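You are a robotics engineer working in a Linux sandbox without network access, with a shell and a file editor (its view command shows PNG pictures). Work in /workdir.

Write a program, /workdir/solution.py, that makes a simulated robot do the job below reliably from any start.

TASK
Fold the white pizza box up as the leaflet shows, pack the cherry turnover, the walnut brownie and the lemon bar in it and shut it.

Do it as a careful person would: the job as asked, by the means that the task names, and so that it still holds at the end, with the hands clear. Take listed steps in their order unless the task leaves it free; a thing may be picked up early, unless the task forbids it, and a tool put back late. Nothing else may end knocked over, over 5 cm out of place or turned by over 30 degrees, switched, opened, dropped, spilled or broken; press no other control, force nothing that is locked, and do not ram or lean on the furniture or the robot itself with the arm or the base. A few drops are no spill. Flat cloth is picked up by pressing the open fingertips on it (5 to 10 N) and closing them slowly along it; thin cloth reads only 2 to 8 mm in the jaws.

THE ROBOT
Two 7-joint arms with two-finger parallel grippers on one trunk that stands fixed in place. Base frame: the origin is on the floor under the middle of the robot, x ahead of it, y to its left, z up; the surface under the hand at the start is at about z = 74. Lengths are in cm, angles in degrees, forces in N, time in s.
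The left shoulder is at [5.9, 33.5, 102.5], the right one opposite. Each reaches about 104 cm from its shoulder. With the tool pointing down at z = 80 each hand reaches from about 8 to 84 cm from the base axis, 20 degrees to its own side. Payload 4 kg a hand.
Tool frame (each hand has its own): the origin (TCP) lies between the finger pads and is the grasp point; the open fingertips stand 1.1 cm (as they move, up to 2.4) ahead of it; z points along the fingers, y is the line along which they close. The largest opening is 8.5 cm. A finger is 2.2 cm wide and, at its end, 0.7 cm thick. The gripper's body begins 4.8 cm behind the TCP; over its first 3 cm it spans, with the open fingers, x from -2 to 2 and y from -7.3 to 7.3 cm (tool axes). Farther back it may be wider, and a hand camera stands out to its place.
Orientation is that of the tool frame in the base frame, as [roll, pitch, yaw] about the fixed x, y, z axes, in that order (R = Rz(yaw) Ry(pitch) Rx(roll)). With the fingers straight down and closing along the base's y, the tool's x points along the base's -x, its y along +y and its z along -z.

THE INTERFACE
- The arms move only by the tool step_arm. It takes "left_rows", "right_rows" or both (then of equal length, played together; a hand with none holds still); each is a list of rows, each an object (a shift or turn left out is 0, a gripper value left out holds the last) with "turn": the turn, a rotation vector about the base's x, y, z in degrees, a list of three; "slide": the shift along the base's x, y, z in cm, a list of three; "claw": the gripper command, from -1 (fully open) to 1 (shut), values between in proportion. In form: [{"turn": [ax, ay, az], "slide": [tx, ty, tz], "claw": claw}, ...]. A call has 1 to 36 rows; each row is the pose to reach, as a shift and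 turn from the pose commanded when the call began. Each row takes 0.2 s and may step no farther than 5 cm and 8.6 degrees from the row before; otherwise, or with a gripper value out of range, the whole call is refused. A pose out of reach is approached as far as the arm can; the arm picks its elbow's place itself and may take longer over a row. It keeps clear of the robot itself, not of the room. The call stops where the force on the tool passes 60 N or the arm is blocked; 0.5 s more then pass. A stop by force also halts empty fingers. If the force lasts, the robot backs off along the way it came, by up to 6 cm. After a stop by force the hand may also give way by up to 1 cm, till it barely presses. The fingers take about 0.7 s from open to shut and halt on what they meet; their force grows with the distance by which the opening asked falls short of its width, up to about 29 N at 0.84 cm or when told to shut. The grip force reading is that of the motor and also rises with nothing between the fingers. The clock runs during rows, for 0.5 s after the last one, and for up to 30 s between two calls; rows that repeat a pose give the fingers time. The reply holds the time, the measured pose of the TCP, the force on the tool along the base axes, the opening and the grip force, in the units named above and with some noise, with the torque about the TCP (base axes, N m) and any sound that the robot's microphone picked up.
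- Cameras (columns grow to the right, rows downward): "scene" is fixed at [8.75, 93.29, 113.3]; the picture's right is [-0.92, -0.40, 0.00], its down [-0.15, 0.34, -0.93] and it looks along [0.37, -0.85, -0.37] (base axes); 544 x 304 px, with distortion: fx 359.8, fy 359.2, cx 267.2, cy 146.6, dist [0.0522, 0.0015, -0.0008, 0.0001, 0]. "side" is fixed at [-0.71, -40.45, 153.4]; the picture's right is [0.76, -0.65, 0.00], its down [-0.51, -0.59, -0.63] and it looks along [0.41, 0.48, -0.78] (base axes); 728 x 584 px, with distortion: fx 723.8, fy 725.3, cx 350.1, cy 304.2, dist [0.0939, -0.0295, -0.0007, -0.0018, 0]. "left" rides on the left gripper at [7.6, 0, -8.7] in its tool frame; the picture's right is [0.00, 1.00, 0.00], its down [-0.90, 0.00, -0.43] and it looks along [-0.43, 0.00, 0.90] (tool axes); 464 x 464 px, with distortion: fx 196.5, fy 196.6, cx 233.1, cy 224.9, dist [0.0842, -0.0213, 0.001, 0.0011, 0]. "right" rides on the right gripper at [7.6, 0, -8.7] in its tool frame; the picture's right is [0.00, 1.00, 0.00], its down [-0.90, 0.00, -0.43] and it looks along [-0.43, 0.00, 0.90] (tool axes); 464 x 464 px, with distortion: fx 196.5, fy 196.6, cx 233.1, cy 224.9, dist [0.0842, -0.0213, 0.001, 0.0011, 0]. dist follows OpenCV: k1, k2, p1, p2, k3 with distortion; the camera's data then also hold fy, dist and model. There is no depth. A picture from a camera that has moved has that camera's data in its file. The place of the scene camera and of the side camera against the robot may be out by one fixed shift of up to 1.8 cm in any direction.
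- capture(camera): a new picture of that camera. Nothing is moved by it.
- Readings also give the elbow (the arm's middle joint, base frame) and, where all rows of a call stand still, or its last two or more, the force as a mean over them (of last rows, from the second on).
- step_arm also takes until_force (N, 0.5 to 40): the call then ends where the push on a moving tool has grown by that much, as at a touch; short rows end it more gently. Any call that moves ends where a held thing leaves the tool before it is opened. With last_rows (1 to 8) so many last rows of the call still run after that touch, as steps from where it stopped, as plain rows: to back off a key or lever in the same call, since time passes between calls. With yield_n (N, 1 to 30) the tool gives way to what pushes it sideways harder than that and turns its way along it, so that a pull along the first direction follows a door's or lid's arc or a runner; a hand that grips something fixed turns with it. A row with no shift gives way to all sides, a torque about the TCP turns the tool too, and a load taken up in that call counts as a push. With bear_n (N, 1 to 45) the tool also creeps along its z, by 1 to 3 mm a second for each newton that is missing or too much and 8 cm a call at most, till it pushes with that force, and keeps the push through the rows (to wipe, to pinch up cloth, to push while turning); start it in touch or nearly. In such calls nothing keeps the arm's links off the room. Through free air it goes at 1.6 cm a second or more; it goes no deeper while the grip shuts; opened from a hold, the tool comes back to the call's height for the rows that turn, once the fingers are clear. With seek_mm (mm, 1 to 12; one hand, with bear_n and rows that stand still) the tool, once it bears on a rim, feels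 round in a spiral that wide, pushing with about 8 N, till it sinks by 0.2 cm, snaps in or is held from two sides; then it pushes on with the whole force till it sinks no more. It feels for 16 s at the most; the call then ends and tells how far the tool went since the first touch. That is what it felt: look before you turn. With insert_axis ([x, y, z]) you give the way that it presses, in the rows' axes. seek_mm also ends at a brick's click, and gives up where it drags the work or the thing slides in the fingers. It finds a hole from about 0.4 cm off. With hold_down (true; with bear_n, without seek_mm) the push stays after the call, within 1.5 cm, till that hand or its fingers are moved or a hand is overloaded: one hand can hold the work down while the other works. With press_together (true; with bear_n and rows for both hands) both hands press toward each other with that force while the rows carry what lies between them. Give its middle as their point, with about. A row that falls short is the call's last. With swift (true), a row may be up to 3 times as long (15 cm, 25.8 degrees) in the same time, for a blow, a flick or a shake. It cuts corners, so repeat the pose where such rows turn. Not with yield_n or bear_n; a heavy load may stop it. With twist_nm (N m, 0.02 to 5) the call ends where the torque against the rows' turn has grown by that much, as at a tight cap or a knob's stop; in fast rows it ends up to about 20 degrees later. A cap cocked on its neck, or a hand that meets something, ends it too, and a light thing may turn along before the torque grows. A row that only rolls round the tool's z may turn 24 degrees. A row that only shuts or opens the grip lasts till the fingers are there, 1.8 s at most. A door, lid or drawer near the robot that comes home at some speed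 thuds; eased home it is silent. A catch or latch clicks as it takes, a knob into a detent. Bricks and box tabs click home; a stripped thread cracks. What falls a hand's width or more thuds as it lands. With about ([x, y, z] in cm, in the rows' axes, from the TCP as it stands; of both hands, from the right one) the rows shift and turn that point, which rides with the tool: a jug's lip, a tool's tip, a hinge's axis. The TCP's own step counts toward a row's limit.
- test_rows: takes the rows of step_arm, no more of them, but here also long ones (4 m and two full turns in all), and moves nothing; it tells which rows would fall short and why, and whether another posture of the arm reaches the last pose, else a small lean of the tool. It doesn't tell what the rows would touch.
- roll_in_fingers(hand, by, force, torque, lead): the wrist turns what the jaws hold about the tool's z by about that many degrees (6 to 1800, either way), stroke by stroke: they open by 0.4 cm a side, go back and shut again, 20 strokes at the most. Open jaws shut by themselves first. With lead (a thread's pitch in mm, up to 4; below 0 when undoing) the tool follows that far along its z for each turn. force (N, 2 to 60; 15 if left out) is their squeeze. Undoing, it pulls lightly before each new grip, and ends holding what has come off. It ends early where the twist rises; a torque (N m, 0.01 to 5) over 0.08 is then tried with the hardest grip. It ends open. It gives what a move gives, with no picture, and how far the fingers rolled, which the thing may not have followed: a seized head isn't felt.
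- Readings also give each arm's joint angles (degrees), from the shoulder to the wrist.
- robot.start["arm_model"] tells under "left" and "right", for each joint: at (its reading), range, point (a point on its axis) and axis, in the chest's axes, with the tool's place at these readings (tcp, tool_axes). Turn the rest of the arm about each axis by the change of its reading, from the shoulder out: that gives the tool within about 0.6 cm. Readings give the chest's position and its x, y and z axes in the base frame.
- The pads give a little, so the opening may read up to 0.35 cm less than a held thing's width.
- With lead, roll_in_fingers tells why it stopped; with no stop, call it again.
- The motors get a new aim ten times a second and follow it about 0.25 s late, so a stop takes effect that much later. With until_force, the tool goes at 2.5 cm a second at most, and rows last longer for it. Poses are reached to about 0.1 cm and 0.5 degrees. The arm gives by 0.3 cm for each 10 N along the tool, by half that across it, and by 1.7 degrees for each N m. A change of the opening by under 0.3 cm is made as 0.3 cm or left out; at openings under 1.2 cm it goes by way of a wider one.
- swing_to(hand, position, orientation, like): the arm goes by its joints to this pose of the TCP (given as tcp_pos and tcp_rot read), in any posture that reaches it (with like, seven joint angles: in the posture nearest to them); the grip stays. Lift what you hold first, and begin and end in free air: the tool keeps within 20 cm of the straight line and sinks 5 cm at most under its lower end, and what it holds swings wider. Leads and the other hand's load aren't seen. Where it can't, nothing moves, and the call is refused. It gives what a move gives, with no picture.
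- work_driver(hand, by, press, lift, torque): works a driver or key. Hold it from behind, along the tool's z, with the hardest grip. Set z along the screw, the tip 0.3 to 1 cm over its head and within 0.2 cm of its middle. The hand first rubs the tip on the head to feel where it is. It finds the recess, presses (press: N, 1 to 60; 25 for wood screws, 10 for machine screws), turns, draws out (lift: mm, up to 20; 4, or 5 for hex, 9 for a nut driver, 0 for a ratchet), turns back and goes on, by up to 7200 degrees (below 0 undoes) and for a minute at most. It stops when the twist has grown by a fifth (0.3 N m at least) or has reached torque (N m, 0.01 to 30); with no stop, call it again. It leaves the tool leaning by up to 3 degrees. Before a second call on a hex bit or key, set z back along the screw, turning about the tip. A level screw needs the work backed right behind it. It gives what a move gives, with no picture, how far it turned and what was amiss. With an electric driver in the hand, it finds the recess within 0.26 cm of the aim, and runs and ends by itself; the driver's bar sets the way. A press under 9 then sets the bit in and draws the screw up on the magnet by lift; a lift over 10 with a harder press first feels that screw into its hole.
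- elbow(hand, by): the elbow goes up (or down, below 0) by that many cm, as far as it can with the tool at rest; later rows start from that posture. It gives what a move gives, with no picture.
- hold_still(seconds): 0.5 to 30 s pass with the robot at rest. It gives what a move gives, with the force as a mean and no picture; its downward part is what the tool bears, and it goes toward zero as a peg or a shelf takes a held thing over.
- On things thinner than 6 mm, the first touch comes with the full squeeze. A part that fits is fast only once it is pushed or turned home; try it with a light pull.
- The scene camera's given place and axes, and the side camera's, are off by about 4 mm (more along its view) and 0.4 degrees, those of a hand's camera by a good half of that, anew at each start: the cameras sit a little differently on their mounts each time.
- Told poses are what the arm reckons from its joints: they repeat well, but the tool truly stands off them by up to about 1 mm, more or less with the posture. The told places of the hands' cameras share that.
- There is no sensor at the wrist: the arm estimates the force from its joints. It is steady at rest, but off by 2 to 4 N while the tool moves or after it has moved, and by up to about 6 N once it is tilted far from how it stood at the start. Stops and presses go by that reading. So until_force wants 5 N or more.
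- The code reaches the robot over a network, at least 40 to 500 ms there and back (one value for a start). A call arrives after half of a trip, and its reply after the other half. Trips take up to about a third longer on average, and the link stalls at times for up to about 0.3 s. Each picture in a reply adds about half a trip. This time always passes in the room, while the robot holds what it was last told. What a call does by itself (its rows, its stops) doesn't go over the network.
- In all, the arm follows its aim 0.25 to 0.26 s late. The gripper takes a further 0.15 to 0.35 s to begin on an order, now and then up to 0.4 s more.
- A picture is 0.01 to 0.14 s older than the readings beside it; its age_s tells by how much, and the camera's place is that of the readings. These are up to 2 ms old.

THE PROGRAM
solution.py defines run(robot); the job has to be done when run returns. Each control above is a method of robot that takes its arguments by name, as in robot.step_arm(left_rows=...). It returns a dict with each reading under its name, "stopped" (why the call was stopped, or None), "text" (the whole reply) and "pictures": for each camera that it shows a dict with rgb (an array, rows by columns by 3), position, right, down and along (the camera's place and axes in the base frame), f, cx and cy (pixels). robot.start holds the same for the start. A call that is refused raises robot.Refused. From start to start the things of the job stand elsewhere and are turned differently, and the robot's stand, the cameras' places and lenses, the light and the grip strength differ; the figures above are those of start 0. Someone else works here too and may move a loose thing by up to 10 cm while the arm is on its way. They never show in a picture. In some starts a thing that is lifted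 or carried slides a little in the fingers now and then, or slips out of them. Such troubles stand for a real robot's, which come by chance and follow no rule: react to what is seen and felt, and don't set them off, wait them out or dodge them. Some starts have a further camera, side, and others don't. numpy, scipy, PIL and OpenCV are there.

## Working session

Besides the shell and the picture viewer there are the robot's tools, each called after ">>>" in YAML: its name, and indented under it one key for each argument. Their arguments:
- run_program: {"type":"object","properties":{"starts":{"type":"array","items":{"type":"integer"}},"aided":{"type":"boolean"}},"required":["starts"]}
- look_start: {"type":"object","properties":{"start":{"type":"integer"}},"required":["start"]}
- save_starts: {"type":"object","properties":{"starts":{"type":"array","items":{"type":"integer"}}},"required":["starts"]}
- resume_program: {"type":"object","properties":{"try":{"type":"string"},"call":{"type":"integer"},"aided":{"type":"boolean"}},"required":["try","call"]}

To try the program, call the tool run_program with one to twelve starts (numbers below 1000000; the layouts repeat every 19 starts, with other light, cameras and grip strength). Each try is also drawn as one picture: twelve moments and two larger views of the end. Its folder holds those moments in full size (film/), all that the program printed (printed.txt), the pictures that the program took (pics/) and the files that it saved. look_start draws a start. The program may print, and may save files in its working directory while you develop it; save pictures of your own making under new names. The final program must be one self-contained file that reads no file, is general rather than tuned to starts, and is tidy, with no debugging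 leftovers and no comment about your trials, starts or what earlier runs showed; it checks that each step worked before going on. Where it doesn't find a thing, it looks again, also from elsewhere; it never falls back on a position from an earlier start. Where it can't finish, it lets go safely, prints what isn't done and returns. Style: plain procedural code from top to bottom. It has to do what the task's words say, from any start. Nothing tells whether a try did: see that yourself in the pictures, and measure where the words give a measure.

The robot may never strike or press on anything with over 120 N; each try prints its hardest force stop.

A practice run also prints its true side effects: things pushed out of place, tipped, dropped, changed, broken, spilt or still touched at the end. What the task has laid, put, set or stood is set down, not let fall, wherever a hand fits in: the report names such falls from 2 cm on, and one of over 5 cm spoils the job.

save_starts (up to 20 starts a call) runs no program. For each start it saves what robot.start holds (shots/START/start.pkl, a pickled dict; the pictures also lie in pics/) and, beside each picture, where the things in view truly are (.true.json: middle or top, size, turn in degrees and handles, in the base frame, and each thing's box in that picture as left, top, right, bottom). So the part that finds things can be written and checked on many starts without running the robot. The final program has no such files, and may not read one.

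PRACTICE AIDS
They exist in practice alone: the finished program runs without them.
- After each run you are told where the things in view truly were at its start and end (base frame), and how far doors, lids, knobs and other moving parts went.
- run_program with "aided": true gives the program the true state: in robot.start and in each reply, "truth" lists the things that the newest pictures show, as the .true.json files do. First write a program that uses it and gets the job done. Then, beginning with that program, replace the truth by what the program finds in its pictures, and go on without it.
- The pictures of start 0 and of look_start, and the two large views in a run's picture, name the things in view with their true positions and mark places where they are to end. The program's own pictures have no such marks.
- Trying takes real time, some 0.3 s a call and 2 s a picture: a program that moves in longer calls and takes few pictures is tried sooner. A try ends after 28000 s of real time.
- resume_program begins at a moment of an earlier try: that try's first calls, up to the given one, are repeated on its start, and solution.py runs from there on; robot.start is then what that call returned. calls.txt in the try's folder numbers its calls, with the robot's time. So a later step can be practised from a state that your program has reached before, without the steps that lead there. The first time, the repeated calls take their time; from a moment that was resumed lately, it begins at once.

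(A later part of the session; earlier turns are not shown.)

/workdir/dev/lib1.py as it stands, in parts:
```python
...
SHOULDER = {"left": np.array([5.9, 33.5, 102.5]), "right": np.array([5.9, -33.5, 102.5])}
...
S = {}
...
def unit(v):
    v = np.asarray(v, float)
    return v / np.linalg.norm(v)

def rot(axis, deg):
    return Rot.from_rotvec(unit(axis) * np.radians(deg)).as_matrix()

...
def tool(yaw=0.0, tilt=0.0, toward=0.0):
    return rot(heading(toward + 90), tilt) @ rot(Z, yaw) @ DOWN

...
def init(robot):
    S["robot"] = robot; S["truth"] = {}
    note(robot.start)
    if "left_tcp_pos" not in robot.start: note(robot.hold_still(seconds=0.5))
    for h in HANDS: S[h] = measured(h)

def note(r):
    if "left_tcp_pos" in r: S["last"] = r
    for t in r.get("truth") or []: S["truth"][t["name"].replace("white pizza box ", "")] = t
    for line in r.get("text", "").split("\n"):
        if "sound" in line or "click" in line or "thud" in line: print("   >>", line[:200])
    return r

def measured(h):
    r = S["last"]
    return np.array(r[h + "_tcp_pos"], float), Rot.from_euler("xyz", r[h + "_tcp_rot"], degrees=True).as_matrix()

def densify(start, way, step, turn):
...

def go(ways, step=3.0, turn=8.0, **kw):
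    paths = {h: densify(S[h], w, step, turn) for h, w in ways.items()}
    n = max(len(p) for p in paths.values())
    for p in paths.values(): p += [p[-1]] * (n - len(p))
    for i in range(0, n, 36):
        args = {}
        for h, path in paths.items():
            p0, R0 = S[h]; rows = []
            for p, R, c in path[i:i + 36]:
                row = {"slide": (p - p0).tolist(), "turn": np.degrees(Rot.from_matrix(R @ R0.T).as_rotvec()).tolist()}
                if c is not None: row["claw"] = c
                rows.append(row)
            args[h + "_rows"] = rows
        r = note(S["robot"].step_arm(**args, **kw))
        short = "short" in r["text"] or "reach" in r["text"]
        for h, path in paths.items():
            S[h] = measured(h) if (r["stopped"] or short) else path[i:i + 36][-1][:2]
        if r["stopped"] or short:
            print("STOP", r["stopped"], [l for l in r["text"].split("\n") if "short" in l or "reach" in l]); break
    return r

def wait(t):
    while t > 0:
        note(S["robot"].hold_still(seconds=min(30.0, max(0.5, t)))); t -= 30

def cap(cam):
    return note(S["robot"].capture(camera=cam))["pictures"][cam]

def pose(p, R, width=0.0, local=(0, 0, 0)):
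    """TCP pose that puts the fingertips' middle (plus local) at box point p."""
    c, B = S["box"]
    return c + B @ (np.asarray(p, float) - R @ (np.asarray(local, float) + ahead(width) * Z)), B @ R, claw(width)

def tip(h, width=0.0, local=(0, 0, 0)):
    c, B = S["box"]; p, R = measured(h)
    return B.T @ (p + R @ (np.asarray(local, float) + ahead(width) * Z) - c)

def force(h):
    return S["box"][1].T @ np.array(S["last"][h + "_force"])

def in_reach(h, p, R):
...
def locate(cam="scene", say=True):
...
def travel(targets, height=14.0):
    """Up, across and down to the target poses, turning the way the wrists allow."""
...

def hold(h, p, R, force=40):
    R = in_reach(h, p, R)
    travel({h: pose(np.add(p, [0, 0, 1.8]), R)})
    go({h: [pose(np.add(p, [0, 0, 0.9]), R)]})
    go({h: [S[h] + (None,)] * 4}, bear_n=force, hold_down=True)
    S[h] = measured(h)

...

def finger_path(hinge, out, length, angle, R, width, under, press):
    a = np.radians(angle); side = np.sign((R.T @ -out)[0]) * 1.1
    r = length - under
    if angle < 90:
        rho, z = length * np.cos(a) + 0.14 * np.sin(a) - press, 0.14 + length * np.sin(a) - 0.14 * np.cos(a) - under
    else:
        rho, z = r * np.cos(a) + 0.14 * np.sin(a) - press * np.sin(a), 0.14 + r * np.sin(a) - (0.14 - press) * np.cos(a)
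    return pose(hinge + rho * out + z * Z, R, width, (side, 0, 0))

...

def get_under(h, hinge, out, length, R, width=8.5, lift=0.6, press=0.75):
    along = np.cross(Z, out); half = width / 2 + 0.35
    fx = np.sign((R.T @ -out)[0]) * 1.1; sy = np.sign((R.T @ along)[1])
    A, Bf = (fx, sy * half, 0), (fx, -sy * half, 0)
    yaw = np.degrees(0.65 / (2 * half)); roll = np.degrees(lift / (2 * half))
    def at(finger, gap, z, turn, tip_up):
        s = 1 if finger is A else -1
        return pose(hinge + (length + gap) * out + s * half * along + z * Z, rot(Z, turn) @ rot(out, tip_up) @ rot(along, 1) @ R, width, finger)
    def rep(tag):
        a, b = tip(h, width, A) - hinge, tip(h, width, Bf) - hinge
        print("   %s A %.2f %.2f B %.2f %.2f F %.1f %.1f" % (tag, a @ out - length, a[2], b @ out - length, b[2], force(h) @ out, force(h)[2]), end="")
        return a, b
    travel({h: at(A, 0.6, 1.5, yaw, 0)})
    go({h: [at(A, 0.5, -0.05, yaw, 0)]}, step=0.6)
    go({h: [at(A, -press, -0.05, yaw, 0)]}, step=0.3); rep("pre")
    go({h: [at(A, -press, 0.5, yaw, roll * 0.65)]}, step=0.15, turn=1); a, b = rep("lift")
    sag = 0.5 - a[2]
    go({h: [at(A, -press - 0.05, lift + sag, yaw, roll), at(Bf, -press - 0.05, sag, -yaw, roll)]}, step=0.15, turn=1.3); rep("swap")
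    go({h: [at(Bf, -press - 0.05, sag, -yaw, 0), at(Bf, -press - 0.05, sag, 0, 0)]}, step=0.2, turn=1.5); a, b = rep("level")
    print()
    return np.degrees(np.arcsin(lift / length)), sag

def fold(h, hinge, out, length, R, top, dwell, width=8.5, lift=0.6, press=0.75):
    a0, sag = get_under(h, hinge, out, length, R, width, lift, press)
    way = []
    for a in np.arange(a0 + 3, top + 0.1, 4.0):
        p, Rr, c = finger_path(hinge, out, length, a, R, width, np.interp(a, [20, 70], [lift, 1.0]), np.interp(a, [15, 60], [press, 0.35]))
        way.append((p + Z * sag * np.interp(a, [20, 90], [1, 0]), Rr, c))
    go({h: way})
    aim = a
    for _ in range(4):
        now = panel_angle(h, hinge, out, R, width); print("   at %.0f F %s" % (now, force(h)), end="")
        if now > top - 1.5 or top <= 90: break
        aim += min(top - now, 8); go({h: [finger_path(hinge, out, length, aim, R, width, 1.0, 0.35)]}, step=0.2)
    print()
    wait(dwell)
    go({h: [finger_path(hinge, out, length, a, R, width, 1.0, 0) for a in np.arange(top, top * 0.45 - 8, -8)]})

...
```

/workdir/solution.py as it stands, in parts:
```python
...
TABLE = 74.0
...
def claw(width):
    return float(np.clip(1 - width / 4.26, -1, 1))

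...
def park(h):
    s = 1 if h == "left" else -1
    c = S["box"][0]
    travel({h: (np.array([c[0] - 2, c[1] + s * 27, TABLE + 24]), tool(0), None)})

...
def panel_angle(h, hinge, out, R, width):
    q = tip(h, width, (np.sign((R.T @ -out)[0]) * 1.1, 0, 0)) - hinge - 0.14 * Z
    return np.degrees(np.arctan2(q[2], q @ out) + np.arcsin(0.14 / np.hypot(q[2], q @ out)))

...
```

```bash
cd /workdir; head -9 runs/013_start4/printed.txt | cut -c1-140
```

```text
   box [47.0, 11.2, 74.1] 4.0 0 LBE=-16 LFE=-16 LS=88 t=74
air A [0.89 4.61 1.51] dp [0.08 0.02 0.01] dr [ 0.03 -0.2   0.05] F [2.6, -0.9, -1.6] T [0.11, 0.36, 0.09] | R [45.74, 5.49, 76.55] [-4.6, -
z0.3 A [0.86 4.62 0.29] dp [ 0.05  0.03 -0.01] dr [ 0.03 -0.2   0.05] F [1.7, 1.1, 0.1] T [-0.16, 0.28, 0.07] | R [45.74, 5.51, 76.55] [-4.2
z0.1 A [0.88 4.63 0.06] dp [ 0.07  0.04 -0.04] dr [ 0.03 -0.2   0.05] F [1.3, 2.5, 0.5] T [-0.4, 0.34, 0.15] | R [45.75, 5.52, 76.55] [-4.2,
z0.0 A [0.83 4.62 0.01] dp [0.02 0.03 0.02] dr [ 0.04 -0.3   0.05] F [1.3, 3.1, 2.8] T [-0.37, 0.35, 0.16] | R [45.78, 5.57, 76.54] [-4.5, -
z-0.1 A [0.83 4.62 0.01] dp [0.02 0.03 0.12] dr [ 0.04 -0.3   0.05] F [-0.8, 2.9, 4.9] T [-0.33, 0.35, 0.19] | R [45.79, 5.59, 76.54] [-4.5,
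z-0.3 A [0.83 4.6  0.  ] dp [0.03 0.01 0.3 ] dr [ 0.16 -0.38  0.15] F [-2.1, 3.4, 7.9] T [-0.32, 0.34, 0.21] | R [45.79, 5.6, 76.54] [-4.0, 
z-0.5 A [ 0.83  4.6  -0.01] dp [0.03 0.01 0.49] dr [ 0.17 -0.48  0.15] F [-3.9, 3.9, 11.5] T [-0.27, 0.31, 0.21] | R [45.79, 5.61, 76.54] [-
z0.1 A [0.87 4.62 0.03] dp [ 0.06  0.03 -0.07] dr [ 0.03 -0.2   0.05] F [-0.6, 1.7, 2.6] T [-0.31, 0.32, 0.19] | R [45.8, 5.62, 76.53] [-4.3
```

```bash
cd /workdir; cat > dev/fitk.py <<'EOF'
import numpy as np,pickle,re
from scipy.spatial.transform import Rotation as Rot
from scipy.optimize import nnls
np.set_printoptions(precision=3,suppress=True,linewidth=160)
st=pickle.load(open('shots/4/start.pkl','rb')); M=st['arm_model']
print(M['left'].keys() if isinstance(M['left'],dict) else type(M['left']))
print(M['left'])
print([k for k in st.keys()])
EOF
python3 dev/fitk.py
```

```text
dict_keys(['at', 'range', 'point', 'axis', 'slides', 'tcp', 'tool_axes'])
{'at': [9.0, 34.66, -29.29, 72.98, 16.64, 76.49, 142.21], 'range': [[-175.0, 175.0], [-126.0, 126.0], [-175.0, 175.0], [2.0, 145.0], [-175.0, 175.0], [-117.0, 117.0], [-175.0, 175.0]], 'point': [[6.0, 33.0, -12.84], [6.08, 33.53, 0.0], [18.0, 32.29, 17.3], [29.48, 29.91, 34.78], [45.16, 16.99, 30.09], [53.3, 10.67, 27.62], [53.29, 10.66, 10.87]], 'axis': [[0.0, 0.0, -1.0], [0.1564, 0.9877, 0.0], [0.5618, -0.089, 0.8225], [0.5339, 0.7985, -0.2783], [0.7687, -0.5954, -0.2336], [0.6124, 0.7906, 0.0002], [0.0001, 0.0002, -1.0]], 'slides': [False, False, False, False, False, False, False], 'tcp': [53.29, 10.66, -3.33], 'tool_axes': [[-1.0, -0.0006, -0.0001], [-0.0006, 1.0, 0.0001], [0.0001, 0.0002, -1.0]]}
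['stopped', 'text', 'time_s', 'left_tcp_pos', 'left_tcp_rot', 'left_force', 'left_wrist_torque', 'left_gripper_width', 'left_finger_force', 'left_joint angles', 'left_elbow', 'right_tcp_pos', 'right_tcp_rot', 'right_force', 'right_wrist_torque', 'right_gripper_width', 'right_finger_force', 'right_joint angles', 'right_elbow', 'chest position', 'chest axes', 'pictures', 'arm_model']
```

```bash
cd /workdir; cat > dev/fitk.py <<'EOF'
import numpy as np,pickle,re
from scipy.spatial.transform import Rotation as Rot
from scipy.optimize import nnls
np.set_printoptions(precision=3,suppress=True,linewidth=160)
st=pickle.load(open('shots/4/start.pkl','rb')); M=st['arm_model']
def jac(m,q):
    R=np.eye(3); t=np.zeros(3); ax=[];pt=[]
    for a,p,d in zip(m['axis'],m['point'],np.subtract(q,m['at'])):
        a=R@a; p=R@p+t; ax.append(a); pt.append(p)
        Q=Rot.from_rotvec(a*np.radians(d)).as_matrix(); R=Q@R; t=Q@(t-p)+p
    tcp=R@m['tcp']+t
    return np.array([np.r_[np.cross(a,tcp-p),a] for a,p in zip(ax,pt)]).T, tcp
if __name__=="__main__":
    J,tcp=jac(M['left'],[4.7, 59.5, -25.5, 71.8, 26.4, 55.1, 137.5]); print(tcp)
    D=[];W=[]
    for l in open('runs/013_start4/printed.txt'):
        m=re.search(r'dp \[(.*?)\] dr \[(.*?)\] F \[(.*?)\] T \[(.*?)\]',l)
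        if m:
            v=[np.array(g.replace(',',' ').split(),float) for g in m.groups()]
            D.append(np.r_[v[0],np.radians(v[1])]); W.append(np.r_[v[2],v[3]*100])
    D=np.array(D);W=np.array(W); w=np.array([1,1,1,15,15,15])
    A=np.concatenate([(J*(J.T@f))*w[:,None] for f in W]); b=(D*w).ravel()
    A=np.c_[A,np.tile(np.eye(6),(len(D),1)),-np.tile(np.eye(6),(len(D),1))]
    c,res=nnls(A,b); print('k Nm/rad',0.01/c[:7],res/np.sqrt(len(b)))
    print((J*c[:7])@J.T)
    print((A@c-b).reshape(-1,6))
EOF
python3 dev/fitk.py 2>&1 | head -40
```

```text
/workdir/dev/fitk.py:24: RuntimeWarning: divide by zero encountered in divide
  c,res=nnls(A,b); print('k Nm/rad',0.01/c[:7],res/np.sqrt(len(b)))
[ 62.42   15.343 -27.366]
k Nm/rad [    inf 933.317 372.802     inf 240.742 342.515  78.326] 0.055409322801456294
[[ 0.039  0.015  0.013  0.    -0.001 -0.   ]
 [ 0.015  0.1   -0.019  0.002 -0.     0.   ]
 [ 0.013 -0.019  0.04  -0.    -0.001 -0.   ]
 [ 0.     0.002 -0.     0.    -0.    -0.   ]
 [-0.001 -0.    -0.001 -0.     0.     0.   ]
 [-0.     0.    -0.    -0.     0.     0.   ]]
[[-0.055 -0.092 -0.112 -0.035  0.009 -0.007]
 [-0.005 -0.003 -0.059 -0.004  0.004 -0.007]
 [-0.028  0.065 -0.041  0.019  0.012  0.017]
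 [ 0.059  0.099 -0.023  0.025  0.018  0.015]
 [ 0.001  0.018 -0.064  0.005  0.038  0.022]
 [-0.013  0.016 -0.151 -0.03   0.056 -0.002]
 [-0.026 -0.017 -0.23  -0.037  0.081 -0.005]
 [-0.074 -0.052  0.06  -0.017  0.028  0.023]
 [ 0.057  0.013  0.052  0.009 -0.011 -0.02 ]
 [ 0.06  -0.006  0.131 -0.026 -0.022 -0.029]
 [ 0.08  -0.029  0.11  -0.023 -0.036 -0.04 ]
 [ 0.053  0.045  0.059  0.004 -0.042 -0.016]
 [-0.003  0.077  0.096  0.02  -0.052 -0.011]
 [-0.044  0.001  0.102  0.017 -0.039  0.021]
 [-0.093 -0.072 -0.001  0.035 -0.034  0.017]
 [-0.1   -0.055  0.045  0.061 -0.038  0.026]
 [ 0.132 -0.01   0.026 -0.023  0.027 -0.003]]
```

```bash
cd /workdir; python3 - <<'EOF'
s=open('dev/lib1.py').read()
i=s.index('def go(');j=s.index('def wait(')
s=s[:i]+'''def go(ways, step=3.0, turn=8.0, **kw):
    paths = {h: densify(S[h], w, step, turn) for h, w in ways.items()}
    n = max(len(p) for p in paths.values())
    for p in paths.values(): p += [p[-1]] * (n - len(p))
    i = 0
    while i < n:
        args = {}
        for h, path in paths.items():
            p0, R0 = S[h]; rows = []
            for p, R, c in path[i:i + 36]:
                row = {"slide": (p - p0).tolist(), "turn": np.degrees(Rot.from_matrix(R @ R0.T).as_rotvec()).tolist()}
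                if c is not None: row["claw"] = c
                rows.append(row)
            args[h + "_rows"] = rows
        r = note(S["robot"].step_arm(**args, **kw))
        short = "short" in r["text"] or "reach" in r["text"]
        for h, path in paths.items():
            S[h] = measured(h) if (r["stopped"] or short) else path[i:i + 36][-1][:2]
        if r["stopped"] or short:
            print("STOP", r["stopped"], [l for l in r["text"].split("\\n") if "short" in l or "reach" in l])
            if r["stopped"] and "left the tool" in r["stopped"]:
                i += max(1, int(r["stopped"].split("row ")[1].split()[0]) - 1); continue
            break
        i += 36
    return r

'''+s[j:]
i=s.index('def hold(');j=s.index('def finger_path(')
s=s[:i]+'''def hold(h, p, R, load=30):
    R = in_reach(h, p, R)
    travel({h: pose(np.add(p, [0, 0, 2.0]), R)})
    go({h: [pose(np.add(p, [0, 0, 1.0]), R)]})
    tare = np.array(S["last"][h + "_force"])
    away = unit((S[h][0] - SHOULDER[h]) * [1, 1, 0])
    go({h: [pose(np.add(p, [0, 0, 0.5]), R)]})
    for want in (load / 2, load, load):
        miss = want * Z - (np.array(S["last"][h + "_force"]) - tare)
        shift = -0.05 * miss - 0.02 * (miss[2] * away + (miss @ away) * Z)
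        go({h: [(S[h][0] + shift, S[h][1], None)]}, step=0.4)
        print("   hold", np.array(S["last"][h + "_force"]) - tare, measured(h)[0] - S[h][0], tip(h), end="")
    print()

def release(h):
    p, R = measured(h)
    go({h: [(p + 0.1 * Z, S[h][1], None), (p + Z, S[h][1], None)]}, step=0.5)
    print("   release err", measured(h)[0] - S[h][0])

'''+s[j:]
i=s.index('def get_under(');j=s.index('def fold(')
s=s[:i]+'''def get_under(h, hinge, out, length, R, width=8.5, lift=0.6, load=10.0, low=-0.25):
    along = np.cross(Z, out); half = width / 2 + 0.35
    fx = np.sign((R.T @ -out)[0]) * 1.1; sy = np.sign((R.T @ along)[1])
    A, Bf = (fx, sy * half, 0), (fx, -sy * half, 0)
    yaw = np.degrees(0.65 / (2 * half)); roll = np.degrees(lift / (2 * half))
    def at(finger, gap, z, turn, tip_up):
        s = 1 if finger is A else -1
        return pose(hinge + (length + gap) * out + s * half * along + z * Z, rot(Z, turn) @ rot(out, tip_up) @ rot(along, 1) @ R, width, finger)
    def rep(tag):
        a, b = tip(h, width, A) - hinge, tip(h, width, Bf) - hinge
        f = force(h) - tare
        print("   %s A %.2f %.2f B %.2f %.2f F %.1f %.1f" % (tag, a @ out - length, a[2], b @ out - length, b[2], f @ out, f[2]), end="")
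        return a, b, f
    travel({h: at(A, 0.8, 1.2, yaw, 0)})
    go({h: [at(A, 0.6, 0.5, yaw, 0)]}, step=0.4); tare = force(h)
    go({h: [at(A, 0.5, low, yaw, -1)]}, step=0.4)
    go({h: [at(A, -0.5, low, yaw, -1)]}, step=0.2); a, b, f = rep("pre")
    press = 0.5 + np.clip(0.06 * (load - f @ out), -0.2, 0.6)
    go({h: [at(A, -press, low, yaw, -1), at(A, -press, 0.25, yaw, roll * 0.4)]}, step=0.12, turn=1); a, b, f = rep("lift%.2f" % press)
    sag = np.clip(0.25 - a[2], -0.3, 0.3)
    go({h: [at(A, -press, lift + sag, yaw, roll)]}, step=0.12, turn=1); a, b, f = rep("up")
    sag = np.clip(sag + lift - a[2], -0.3, 0.4)
    go({h: [at(A, -press - 0.05, lift + sag, yaw, roll), at(Bf, -press - 0.05, sag, -yaw, roll)]}, step=0.15, turn=1.3); rep("swap")
    go({h: [at(Bf, -press - 0.05, sag, -yaw, 0), at(Bf, -press - 0.05, sag, 0, 0)]}, step=0.2, turn=1.5); rep("level")
    print()
    return np.degrees(np.arcsin(lift / length)), sag, press

'''+s[j:]
s=s.replace('''def fold(h, hinge, out, length, R, top, dwell, width=8.5, lift=0.6, press=0.75):
    a0, sag = get_under(h, hinge, out, length, R, width, lift, press)''','''def fold(h, hinge, out, length, R, top, dwell, width=8.5, lift=0.6, load=10):
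    a0, sag, press = get_under(h, hinge, out, length, R, width, lift, load)''')
open('dev/lib2.py','w').write(s)
EOF
cat > dev/e6.py <<'EOF'
def run(robot):
    init(robot); locate()
    hold("right", [-5, 0, 0], tool(0, 15, -135)); locate()
    for dx, low, load in ((0,-0.25,10),(0.2,-0.25,10),(-0.2,-0.25,10),(0,-0.05,10),(0,-0.4,10),(0,-0.25,7),(0,-0.25,13)):
        print(dx, low, load)
        get_under("left", np.array([9.15+dx, 0.0, 0]), X, 4.82, tool(180), load=load, low=low); locate()
        p,R=S["left"]; go({"left":[(p+S["box"][1]@X*1.6,R,None)]},step=0.5); locate()
    release("right")
EOF
cat dev/lib2.py dev/e6.py > solution.py
```

```text
(no output)
```

>>> resume_program:
  try: "012_start4"
  call: 24
  aided: true

```text
start 4: the program ran to its end; ended at 182 s after 86 calls; force stops 0; side effects: none; picture: runs/014_start4/film.png
truly, at the start (base frame, cm): white pizza box middle [50.2, 8.8, 74.1], turned 9.0 degrees; cherry turnover middle [58.8, -22.2, 75.0], turned 87.0 degrees; white pizza box inside top [50.2, 9.0, 74.3], turned 9.0 degrees; walnut brownie middle [32.9, -33.4, 74.9], turned 89.0 degrees; lemon bar middle [41.3, -23.5, 75.0], turned -123.0 degrees; white pizza box right side middle [61.6, 10.7, 74.1], turned to 0.0 degrees (shut 90.0, open 0.0); white pizza box back wall middle [48.3, 20.7, 74.1], turned to -0.0 degrees (shut 90.0, open 0.0); white pizza box right back ear middle [59.7, 22.5, 74.1], turned to 0.0 degrees (shut 90.0, open 0.0); box leaflet middle [76.5, 15.7, 87.3], turned -86.0 degrees; white pizza box front wall middle [52.1, -3.1, 74.1], turned to -0.0 degrees (shut 90.0, open 0.0); white pizza box left side middle [38.8, 7.0, 74.1], turned to 0.0 degrees (shut 90.0, open 0.0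); white pizza box right front ear middle [63.6, -1.4, 74.1], turned to -0.0 degrees (shut 90.0, open 0.0); white pizza box wall top middle [52.6, -5.8, 74.1], turned to -0.0 degrees (shut 90.0, open 0.0); white pizza box left back ear middle [36.9, 18.8, 74.1], turned to 0.0 degrees (shut 90.0, open 0.0); white pizza box inner wall middle [53.0, -8.5, 74.1], turned to 0.0 degrees (shut 90.0, open 0.0); white pizza box left front ear middle [40.8, -5.1, 74.1], turned to -0.0 degrees (shut 90.0, open 0.0)
truly, at the end (base frame, cm): white pizza box middle [46.2, 11.0, 74.1], turned 6.0 degrees; cherry turnover middle [58.8, -22.2, 75.0], turned 87.0 degrees; white pizza box inside top [46.2, 11.1, 74.3], turned 6.0 degrees; walnut brownie middle [32.9, -33.4, 74.9], turned 89.0 degrees; lemon bar middle [41.3, -23.5, 75.0], turned -123.0 degrees; white pizza box left side middle [37.0, 9.9, 76.6], turned to 87.9 degrees (shut 90.0, open 0.0); white pizza box right side middle [57.7, 12.2, 74.2], turned to 0.3 degrees (shut 90.0, open 0.0); white pizza box left front ear middle [37.6, -2.2, 76.5], turned to -15.4 degrees (shut 90.0, open 0.0); white pizza box right front ear middle [59.0, 0.1, 74.2], turned to 0.0 degrees (shut 90.0, open 0.0); white pizza box right back ear middle [56.3, 24.2, 74.2], turned to 0.4 degrees (shut 90.0, open 0.0); white pizza box front wall middle [47.5, -1.0, 74.2], turned to 0.0 degrees (shut 90.0, open 0.0); white pizza box left back ear middle [35.0, 21.7, 76.5], turned to -15.4 degrees (shut 90.0, open 0.0); white pizza box back wall middle [44.8, 23.0, 74.2], turned to 0.0 degrees (shut 90.0, open 0.0); white pizza box wall top middle [47.8, -3.8, 74.2], turned to 0.1 degrees (shut 90.0, open 0.0); box leaflet middle [76.5, 15.7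, 87.3], turned -86.0 degrees; white pizza box inner wall middle [48.1, -6.4, 74.2], turned to -0.0 degrees (shut 90.0, open 0.0)
truly, parts that move: white pizza box right side turns from 90 (shut) to 0 (open) degrees: 0 at the start, 0 to 7.5 on the way, 0.3 at the end; white pizza box back wall turns from 90 (shut) to 0 (open) degrees: -0 at the start, -0 to 0.3 on the way, 0 at the end; white pizza box right back ear turns from 90 (shut) to 0 (open) degrees: 0 at the start, 0 to 0.5 on the way, 0.4 at the end; white pizza box front wall turns from 90 (shut) to 0 (open) degrees: -0 at the start, -0 to -0 on the way, 0 at the end; white pizza box left side turns from 90 (shut) to 0 (open) degrees: 0 at the start, 0 to 147.5 on the way, 87.9 at the end; white pizza box right front ear turns from 90 (shut) to 0 (open) degrees: -0 at the start, -0 to -0 on the way, 0 at the end; white pizza box wall top turns from 90 (shut) to 0 (open) degrees: -0 at the start, -0 to 0.1 on the way, 0.1 at the end; white pizza box left back ear turns from 90 (shut) to 0 (open) degrees: 0 at the start, -31.7 to 0.1 on the way, -15.4 at the end
 A -0.06 0.03 B 0.53 0.20 F 6.2 2.9   lift0.73 A -0.19 0.25 B 0.37 0.11 F 5.7 -1.7   up A -0.25 0.59 B 0.34 0.05 F 4.9 -2.7   swap A 0.36 0.67 B -0.16 0.05 F 7.3 -1.7   level A -0.26 0.10 B -0.16 0.12 F 8.1 -2.5
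   box [46.6, 10.7, 74.1] 4.6 0 LBE=-16 LFE=-16 LS=88 RS=6 t=93
   box [46.6, 10.7, 74.1] 4.6 0 LBE=-16 LFE=-16 LS=88 t=94
0.2 -0.25 10
   pre A -0.22 0.01 B 0.40 0.15 F 4.0 1.0   lift0.86 A -0.33 0.26 B 0.25 0.07 F 10.9 -4.2   up A -0.41 0.60 B 0.17 0.06 F 9.3 -4.8   swap A 0.16 0.64 B -0.32 0.06 F 9.7 -1.5   level A -0.35 0.12 B -0.29 0.12 F 10.2 -3.1
   box [46.5, 10.7, 74.1] 4.6 0 LBE=-16 LFE=-16 LS=88 RS=3 t=107
   box [46.5, 10.7, 74.1] 4.6 0 LBE=-16 LFE=-16 LS=88 t=109
-0.2 -0.25 10
   pre A 0.16 0.02 B 0.74 0.21 F 5.5 1.7   lift0.77 A -0.04 0.37 B 0.49 0.16 F 9.2 -2.8   up A -0.07 0.59 B 0.51 0.05 F 5.5 -1.3   swap A 0.45 0.67 B 0.04 0.04 F 8.7 0.0   level A -0.10 0.05 B 0.01 0.06 F 9.1 -1.7
   box [46.4, 10.8, 74.1] 5.1 0 LBE=-16 LFE=-16 LS=88 RS=8 t=121
   box [46.3, 10.8, 74.1] 5.1 0 LBE=-16 LFE=-16 LS=88 t=123
0 -0.05 10
   pre A -0.02 0.04 B 0.55 0.22 F 8.7 0.0   lift0.58 A -0.07 0.27 B 0.50 0.09 F 8.9 -1.5   up A -0.11 0.58 B 0.49 0.05 F 8.1 -0.3   swap A 0.41 0.64 B -0.03 0.06 F 9.8 -0.2   level A -0.10 0.06 B -0.06 0.04 F 8.4 -0.4
   box [46.3, 10.8, 74.1] 5.7 0 LBE=-16 LFE=-16 LS=88 RS=7 t=136
   box [46.3, 10.8, 74.1] 5.7 0 LBE=-16 LFE=-16 LS=88 t=137
0 -0.4 10
   pre A -0.00 -0.02 B 0.64 0.14 F 7.9 2.4   lift0.62 A -0.06 0.32 B 0.53 0.14 F 7.8 -2.6   up A -0.09 0.55 B 0.48 0.07 F 4.9 -0.7   swap A 0.42 0.62 B -0.10 0.05 F 5.5 -1.8   level A -0.13 0.08 B -0.10 0.10 F 9.0 -2.2
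   box [46.3, 10.9, 74.1] 5.8 0 LBE=-16 LFE=-16 LS=88 RS=6 t=150
   box [46.3, 10.9, 74.1] 5.8 0 LBE=-16 LFE=-16 LS=88 t=151
0 -0.25 7
   pre A -0.06 0.03 B 0.55 0.15 F 5.9 3.5   lift0.57 A -0.10 0.27 B 0.51 0.06 F 5.7 -0.6   up A -0.11 0.56 B 0.49 0.07 F 6.4 -1.5   swap A 0.39 0.64 B -0.11 0.06 F 8.2 -0.7   level A -0.09 0.03 B -0.07 0.06 F 8.9 -1.3
   box [46.3, 10.9, 74.1] 5.8 0 LBE=-15 LFE=-16 LS=88 RS=4 t=164
   box [46.3, 10.9, 74.1] 5.8 0 LBE=-15 LFE=-16 LS=88 t=165
0 -0.25 13
   pre A -0.08 -0.02 B 0.52 0.13 F 5.6 4.3   lift0.94 A -0.21 0.33 B 0.34 0.13 F 13.1 0.5   up A -0.23 0.57 B 0.36 0.05 F 11.9 -0.7   swap A 0.25 0.67 B -0.17 0.08 F 10.7 -2.3   level A -0.26 0.05 B -0.16 0.06 F 11.9 -1.1
   box [46.2, 11.0, 74.1] 6.3 0 LBE=-15 LFE=-15 LS=88 RS=7 t=178
   box [46.2, 11.0, 74.1] 6.3 0 LBE=-15 LFE=-15 LS=88 t=179
   release err [-0.02  0.03  0.  ]
```

```bash
cd /workdir; head -4 runs/014_start4/printed.txt | cut -c1-330
```

```text
   box [46.7, 10.6, 74.1] 4.0 0 LBE=-16 LFE=-16 LS=88 t=69
   hold [ 1.6  0.5 10.1] [0.07 0.2  0.59] [-5.05  0.02  0.44]   hold [ 1.3 -0.1 25.2] [0.23 0.45 1.53] [-5.06  0.01  0.42]   hold [ 0.6 -1.5 29.3] [0.23 0.53 1.74] [-5.06  0.01  0.41]
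   box [46.7, 10.6, 74.1] 4.0 0 LBE=-16 LFE=-16 LS=88 t=76
0 -0.25 10
```

```bash
cd /workdir; python3 - <<'EOF'
s=open('dev/lib2.py').read()
i=s.index('def get_under(')
s=s[:i]+'''def get_under(h, hinge, out, length, R, width=8.5, lift=0.65, load=12.0):
    along = np.cross(Z, out); half = width / 2 + 0.35; low = -0.2
    fx = np.sign((R.T @ -out)[0]) * 1.1; sy = np.sign((R.T @ along)[1])
    A, Bf = (fx, sy * half, 0), (fx, -sy * half, 0)
    yaw = np.degrees(0.65 / (2 * half)); roll = np.degrees(lift / (2 * half))
    def at(finger, gap, z, turn, tip_up):
        s = 1 if finger is A else -1
        return pose(hinge + (length + gap) * out + s * half * along + z * Z, rot(Z, turn) @ rot(out, tip_up) @ rot(along, 1) @ R, width, finger)
    def rep(tag):
        a, b = tip(h, width, A) - hinge, tip(h, width, Bf) - hinge
        f = force(h) - tare
        print("   %s A %.2f %.2f B %.2f %.2f F %.1f %.1f" % (tag, a @ out - length, a[2], b @ out - length, b[2], f @ out, f[2]), end="")
        return a, b, f
    travel({h: at(A, 0.8, 1.2, yaw, 0)})
    go({h: [at(A, 0.6, 0.5, yaw, 0)]}, step=0.4); tare = force(h)
    go({h: [at(A, 0.5, low, yaw, -1), at(A, -0.6, low, yaw, -1)]}, step=0.2); a, b, f = rep("pre")
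    press = 0.6 + np.clip(0.06 * (load - f @ out), -0.2, 0.6)
    go({h: [at(A, -press, low, yaw, -1), at(A, -press, 0.25, yaw, roll * 0.4)]}, step=0.12, turn=1); a, b, f = rep("lift%.2f" % press)
    sag = np.clip(0.25 - a[2], -0.3, 0.3)
    go({h: [at(A, -press, lift + sag, yaw, roll)]}, step=0.12, turn=1); a, b, f = rep("up")
    sag = np.clip(sag + lift - a[2], -0.3, 0.4)
    go({h: [at(A, -press - 0.05, lift + sag, yaw, roll), at(Bf, -press - 0.05, sag, -yaw, roll)]}, step=0.15, turn=1.3); rep("swap")
    way = []
    for z in np.arange(0.2, 0.45 * length, 0.2):
        f = np.interp(z / length, [0.15, 0.4], [1, 0])
        way.append(at(Bf, np.sqrt(length ** 2 - (z + lift) ** 2) - length - press - 0.05, z + sag, -yaw * f, roll * f))
    go({h: way}); rep("rise")
    print()
    return np.degrees(np.arcsin((z + lift) / length)), sag, press

def fold(h, hinge, out, length, R, top, dwell, width=8.5, lift=0.65, load=12, back=True):
    a0, sag, press = get_under(h, hinge, out, length, R, width, lift, load)
    way = []
    for a in np.arange(a0 + 3, top + 0.1, 4.0):
        p, Rr, c = finger_path(hinge, out, length, a, R, width, np.interp(a, [35, 70], [lift, 1.0]), np.interp(a, [a0, 60], [press, 0.35]))
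        way.append((p + Z * sag * np.interp(a, [35, 90], [1, 0]), Rr, c))
    go({h: way})
    aim = a
    for _ in range(4):
        now = panel_angle(h, hinge, out, R, width); print("   at %.0f F %s" % (now, force(h)), end="")
        if now > top - 1.5 or top <= 90: break
        aim += min(top - now, 8); go({h: [finger_path(hinge, out, length, aim, R, width, 1.0, 0.35)]}, step=0.2)
    print()
    wait(dwell)
    if back: go({h: [finger_path(hinge, out, length, a, R, width, 1.0, 0) for a in np.arange(top, top * 0.45 - 8, -8)]})

def fold_ear(h, sx, sy, R, top=142, dwell=5):
    corner = np.array([sx * 9.15, sy * 9.3, 2.0])
    def post(a):
        a = np.radians(a); u = np.array([-sx * np.sin(a), sy * np.cos(a), 0]); n = np.array([-sx * np.cos(a), -sy * np.sin(a), 0])
        return corner + 3.8 * u - n * (0.14 + 1.1 * abs(n @ R[:, 0]) + 1.3 * abs(n @ R[:, 1]))
    travel({h: pose(post(-40), R)})
    go({h: [pose(post(a), R) for a in np.linspace(-40, top, 24)]})
    print("   ear", tip(h) - post(top), force(h))
    wait(dwell)
    go({h: [pose(post(a), R) for a in np.linspace(top, 55, 9)]})

def carry(h, sx, target, yaw=0):
    R = tool(-90 if h == "right" else 90); p = [sx * 9.15, 0 if h == "right" else 5, 2.2]
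    R = in_reach(h, p, R)
    travel({h: pose(p, R, 4)})
    go({h: [pose(p, R, 0)] * 3})
    c0, B0 = S["box"]; y0 = np.degrees(np.arctan2(B0[1, 0], B0[0, 0])); way = []
    for f in np.linspace(0, 1, 16)[1:]:
        S["box"] = c0 + f * (np.r_[target, TABLE] - c0), rot(Z, y0 + f * (yaw - y0))
        way.append(pose(p, R))
    go({h: way}); print("   carried", S["last"][h + "_gripper_width"], force(h))
    go({h: [S[h] + (claw(3),)] * 3})

def front_up():
    h = "right"; R = tool(-90); hinge = np.array([0, -9.65, 0])
    fold(h, hinge, -Y, 10.22, R, 90, 0, load=9, back=False)
    def edge(a):
        a = np.radians(a)
        return pose([0, -9.65 + 4.2 * np.sin(a) - 0.14 * np.cos(a) + 0.3, 4.94 + 4.2 * np.cos(a) + 0.14 * np.sin(a)], R, 8.5, (1.1, 0, 0))
    go({h: [edge(a) for a in np.arange(5, 86, 5)]}); print("   pre-crease", tip(h, 8.5, (1.1, 0, 0)), force(h)); locate()
    go({h: [edge(a) for a in np.arange(80, 0, -10)] + [pose([0, -16, 10.5], R, 8.5, (1.1, 0, 0))]})

def roll():
    h = "right"
    def at(y, z, tilt, w=4.0): return pose([0, y, z], tool(0, tilt, -90), w, (0, -w / 2, 0))
    def rep(w=4.0): print("   roll", tip(h, w, (0, -w / 2, 0)), force(h), S["last"][h + "_gripper_width"], S["last"][h + "_finger_force"], end=""); locate()
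    travel({h: at(-18, 3.4, 50)})
    go({h: [at(-9.4, 3.8, 50)]}, step=0.6); rep()
    go({h: [at(-9.2, 3.0, 30)]}, step=0.4, turn=3); rep()
    go({h: [at(-9.2, 2.5, 15), at(-9.2, 2.3, 0)]}, step=0.4, turn=3); rep()
    for w in (3.2, 2.4, 1.6):
        go({h: [at(-9.1, 2.0, 0, w)] * 3}); rep(w)
    go({h: [at(-9.4, 2.0, 0, 0.9)[:2] + (1.0,)] * 4}); rep(0.9)
    wait(2)
    go({h: [at(-9.79, 2.0, 0, 0.9)[:2] + (claw(4),)] * 4}); rep()
'''
open('dev/lib2.py','w').write(s)
EOF
cat > dev/e7.py <<'EOF'
def run(robot):
    init(robot); locate()
    hold("left", [5, 0, 0], tool(180, 15, 45), 35); locate()
    fold("right", np.array([-9.15, 0.0, 0]), -X, 4.82, tool(0), 148, 25); locate()
    release("left"); park("left")
    carry("right", -1, [46, 10]); locate()
    hold("right", [-5, 0, 0], tool(0, 15, -135), 35); locate()
    fold("left", np.array([9.15, 0.0, 0]), X, 4.82, tool(180), 148, 25); locate()
    release("right"); park("left")
    hold("right", [0, -5, 0], tool(-90-180, 20, -90), 15); locate()
    fold_ear("left", 1, 1, tool(270)); locate()
    fold_ear("left", -1, 1, tool(270)); locate()
    release("right"); park("right")
    hold("left", [0, 5, 0], tool(270, 20, 90), 35); locate()
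    fold_ear("right", 1, -1, tool(-270)); locate()
    fold_ear("right", -1, -1, tool(-270)); locate()
    front_up(); locate()
    roll()
    release("left"); park("left"); park("right"); locate("side")
EOF
cat dev/lib2.py dev/e7.py > solution.py
```

```text
(no output)
```

>>> run_program:
  starts: [16]
  aided: true

```text
start 16: the program ran to its end; ended at 354 s after 125 calls; force stops 0; side effects: pie box front is still touched; pie box inner is still touched; picture: runs/015_start16/film.png
truly, at the start (base frame, cm): white pizza box middle [44.9, 13.5, 74.1], turned 0.0 degrees; cherry turnover middle [43.9, -27.5, 75.0], turned 160.0 degrees; white pizza box inside top [44.9, 13.7, 74.3], turned 0.0 degrees; walnut brownie middle [62.3, -9.3, 74.9], turned 40.0 degrees; lemon bar middle [64.5, -24.0, 75.0], turned -130.0 degrees; white pizza box left side middle [33.4, 13.5, 74.1], turned to 0.0 degrees (shut 90.0, open 0.0); white pizza box back wall middle [44.9, 25.6, 74.1], turned to -0.0 degrees (shut 90.0, open 0.0); white pizza box front wall middle [45.0, 1.5, 74.1], turned to -0.0 degrees (shut 90.0, open 0.0); white pizza box right side middle [56.5, 13.6, 74.1], turned to 0.0 degrees (shut 90.0, open 0.0); white pizza box left back ear middle [33.3, 25.5, 74.1], turned to 0.0 degrees (shut 90.0, open 0.0); white pizza box wall top middle [45.0, -1.3, 74.1], turned to -0.0 degrees (shut 90.0, open 0.0); white pizza box left front ear middle [33.5, 1.2, 74.1], turned to -0.0 degrees (shut 90.0, open 0.0); white pizza box right back ear middle [56.4, 25.6, 74.1], turned to 0.0 degrees (shut 90.0, open 0.0); white pizza box right front ear middle [56.6, 1.4, 74.1], turned to -0.0 degrees (shut 90.0, open 0.0); white pizza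 box inner wall middle [45.1, -4.0, 74.1], turned to 0.0 degrees (shut 90.0, open 0.0); white pizza box lid middle [44.8, 37.2, 74.1], turned to 0.0 degrees (shut 90.0, open 0.0)
truly, at the end (base frame, cm): white pizza box middle [43.9, -9.6, 91.5], turned 0.0 degrees; cherry turnover middle [43.9, -27.5, 75.0], turned 160.0 degrees; white pizza box inside top [43.9, -9.4, 91.6], turned 0.0 degrees; walnut brownie middle [62.3, -9.3, 74.9], turned 40.0 degrees; lemon bar middle [64.5, -24.0, 75.0], turned -130.0 degrees; white pizza box inner wall middle [43.8, -16.4, 97.5], turned to 92.2 degrees (shut 90.0, open 0.0); white pizza box wall top middle [43.8, -18.4, 98.8], turned to 34.1 degrees (shut 90.0, open 0.0); white pizza box front wall middle [43.8, -18.8, 96.1], turned to 80.9 degrees (shut 90.0, open 0.0); white pizza box right front ear middle [50.2, -18.1, 96.1], turned to 88.8 degrees (shut 90.0, open 0.0); white pizza box left front ear middle [37.5, -18.1, 96.1], turned to 88.8 degrees (shut 90.0, open 0.0); white pizza box right side middle [53.1, -9.1, 93.8], turned to 87.9 degrees (shut 90.0, open 0.0); white pizza box left side middle [34.6, -9.0, 93.8], turned to 87.9 degrees (shut 90.0, open 0.0); white pizza box right back ear middle [50.5, 0.6, 91.6], turned to 78.1 degrees (shut 90.0, open 0.0); white pizza box left back ear middle [37.3, 0.6, 91.6], turned to 78.2 degrees (shut 90.0, open 0.0); white pizza box lid flap middle [43.9, 23.8, 82.0], turned to 0.1 degrees (shut 90.0, open 0.0); white pizza box back wall middle [43.9, 2.1, 88.6], turned to -2.3 degrees (shut 90.0, open 0.0)
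truly, parts that move: white pizza box left side turns from 90 (shut) to 0 (open) degrees: 0 at the start, 0 to 150 on the way, 87.9 at the end; white pizza box back wall turns from 90 (shut) to 0 (open) degrees: -0 at the start, -2.3 to 0.3 on the way, -2.3 at the end; white pizza box front wall turns from 90 (shut) to 0 (open) degrees: -0 at the start, -0 to 92.1 on the way, 80.9 at the end; white pizza box right side turns from 90 (shut) to 0 (open) degrees: 0 at the start, 0 to 146.6 on the way, 87.9 at the end; white pizza box left back ear turns from 90 (shut) to 0 (open) degrees: 0 at the start, -42.5 to 135 on the way, 78.2 at the end; white pizza box wall top turns from 90 (shut) to 0 (open) degrees: -0 at the start, -0 to 58.9 on the way, 34.1 at the end; white pizza box left front ear turns from 90 (shut) to 0 (open) degrees: -0 at the start, -42.5 to 137 on the way, 88.8 at the end; white pizza box right back ear turns from 90 (shut) to 0 (open) degrees: 0 at the start, -27.9 to 135.4 on the way, 78.1 at the end
1   0.02  0.05] [ 1.1 -0.1 -3.3]
   box [45.9, 10.1, 74.1] 0.0 0 LBE=79 LFE=-22 LS=85 RBE=78 RFE=-13 RS=84 t=220
   release err [ 0.01 -0.02  0.01]
   hold [-0.2 -0.1 17.6] [ 0.27 -0.15  0.77] [-0.05  4.96  0.57]   hold [ 1.9 -1.2 32.9] [ 0.58 -0.29  1.63] [-0.05  4.94  0.56]   hold [-0.6  0.3 36. ] [ 0.52 -0.25  1.7 ] [-0.05  4.95  0.56]
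   box [45.9, 10.0, 74.1] 0.0 0 LBE=78 LFE=-22 LS=85 RBE=78 RFE=-13 RS=84 t=239
   ear [-0.08 -0.06 -0.  ] [-0.4 -1.9  0.9]
   box [45.9, 10.1, 74.1] 0.0 0 LBE=78 LFE=-22 LS=85 RBE=78 RFE=78 RS=85 t=263
   ear [-0.03  0.01  0.05] [ 0.4 -1.5 -1.8]
   box [45.9, 10.1, 74.1] 0.0 0 LBE=78 LFE=79 LS=86 RBE=78 RFE=78 RS=85 t=280
   pre A 0.14 -0.00 B 0.64 0.11 F 8.9 5.0   lift0.61 A 0.14 0.20 B 0.64 0.01 F 7.4 1.4   up A 0.09 0.66 B 0.62 0.05 F 7.4 1.2   swap A 0.62 0.56 B 0.08 -0.00 F 9.1 1.4   rise A -1.42 4.39 B -1.43 4.40 F 6.9 0.9
   at 90 F [-1.6 -2.   0.1]
   pre-crease [-0.03 -5.32  5.81] [-0.6 -3.6  8.6]
   box [45.9, 10.2, 74.1] 0.0 0 FW=92 IW=28 LBE=78 LFE=103 LS=83 RBE=78 RFE=102 RS=83 WT=55 t=309
   box [45.9, 10.2, 74.1] 0.0 0 FW=50 IW=11 LBE=78 LFE=81 LS=83 RBE=78 RFE=81 RS=83 WT=27 t=313
   roll [ 0.05 -9.59  3.84] [ 1.9 -6.4  3. ] 4.03 1.0   box [45.9, 10.2, 74.1] 0.0 0 FW=91 IW=15 LBE=78 LFE=97 LS=82 RBE=78 RFE=97 RS=82 WT=40 t=321
   roll [ 0.07 -9.46  3.44] [ -2.3 -10.   11.3] 4.37 5.8   box [45.9, 10.2, 74.1] 0.0 0 FW=92 IW=35 LBE=78 LFE=105 LS=82 RBE=78 RFE=104 RS=82 WT=51 t=323
   roll [ 0.09 -9.28  3.24] [-2.6 -6.6 17.8] 5.6 14.4   box [45.9, 10.2, 74.1] 0.0 0 FW=91 IW=76 LBE=78 LFE=100 LS=84 RBE=78 RFE=100 RS=83 WT=30 t=326
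   roll [ 0.13 -9.65  2.49] [ -2.  -10.   12.3] 4.03 13.2   box [45.9, 10.2, 74.1] 0.0 0 FW=91 IW=94 LBE=78 LFE=92 LS=86 RBE=78 RFE=92 RS=86 WT=51 t=328
   roll [ 0.13 -9.6   2.48] [ -0.8 -10.2  11.9] 3.08 10.1   box [45.9, 10.2, 74.1] 0.0 0 FW=91 IW=100 LBE=78 LFE=92 LS=87 RBE=78 RFE=92 RS=87 WT=51 t=330
   roll [ 0.18 -9.53  2.28] [ 2.7 -7.6  7.2] 2.04 9.3   box [45.9, 10.2, 74.1] 0.0 0 FW=90 IW=108 LBE=78 LFE=91 LS=87 RBE=78 RFE=91 RS=87 WT=49 t=331
   roll [ 0.17 -9.73  2.25] [ 1.9 -7.7  6.7] 0.92 23.2   box [45.9, 10.2, 74.1] 0.0 0 FW=91 IW=122 LBE=78 LFE=90 LS=88 RBE=78 RFE=90 RS=88 WT=57 t=333
   roll [ -0.01 -11.23   2.24] [0.4 2.9 1.4] 4.09 1.1   box [45.9, 10.2, 74.1] 0.0 0 FW=88 IW=102 LBE=78 LFE=89 LS=88 RBE=78 RFE=89 RS=88 WT=46 t=338
   release err [-0.09  0.01  0.03]
   box [43.8, -9.6, 91.5] 0.0 13 BW=-2 FW=81 IW=92 LBE=78 LFE=89 LS=88 RBE=78 RFE=89 RS=88 WT=34 t=353
```

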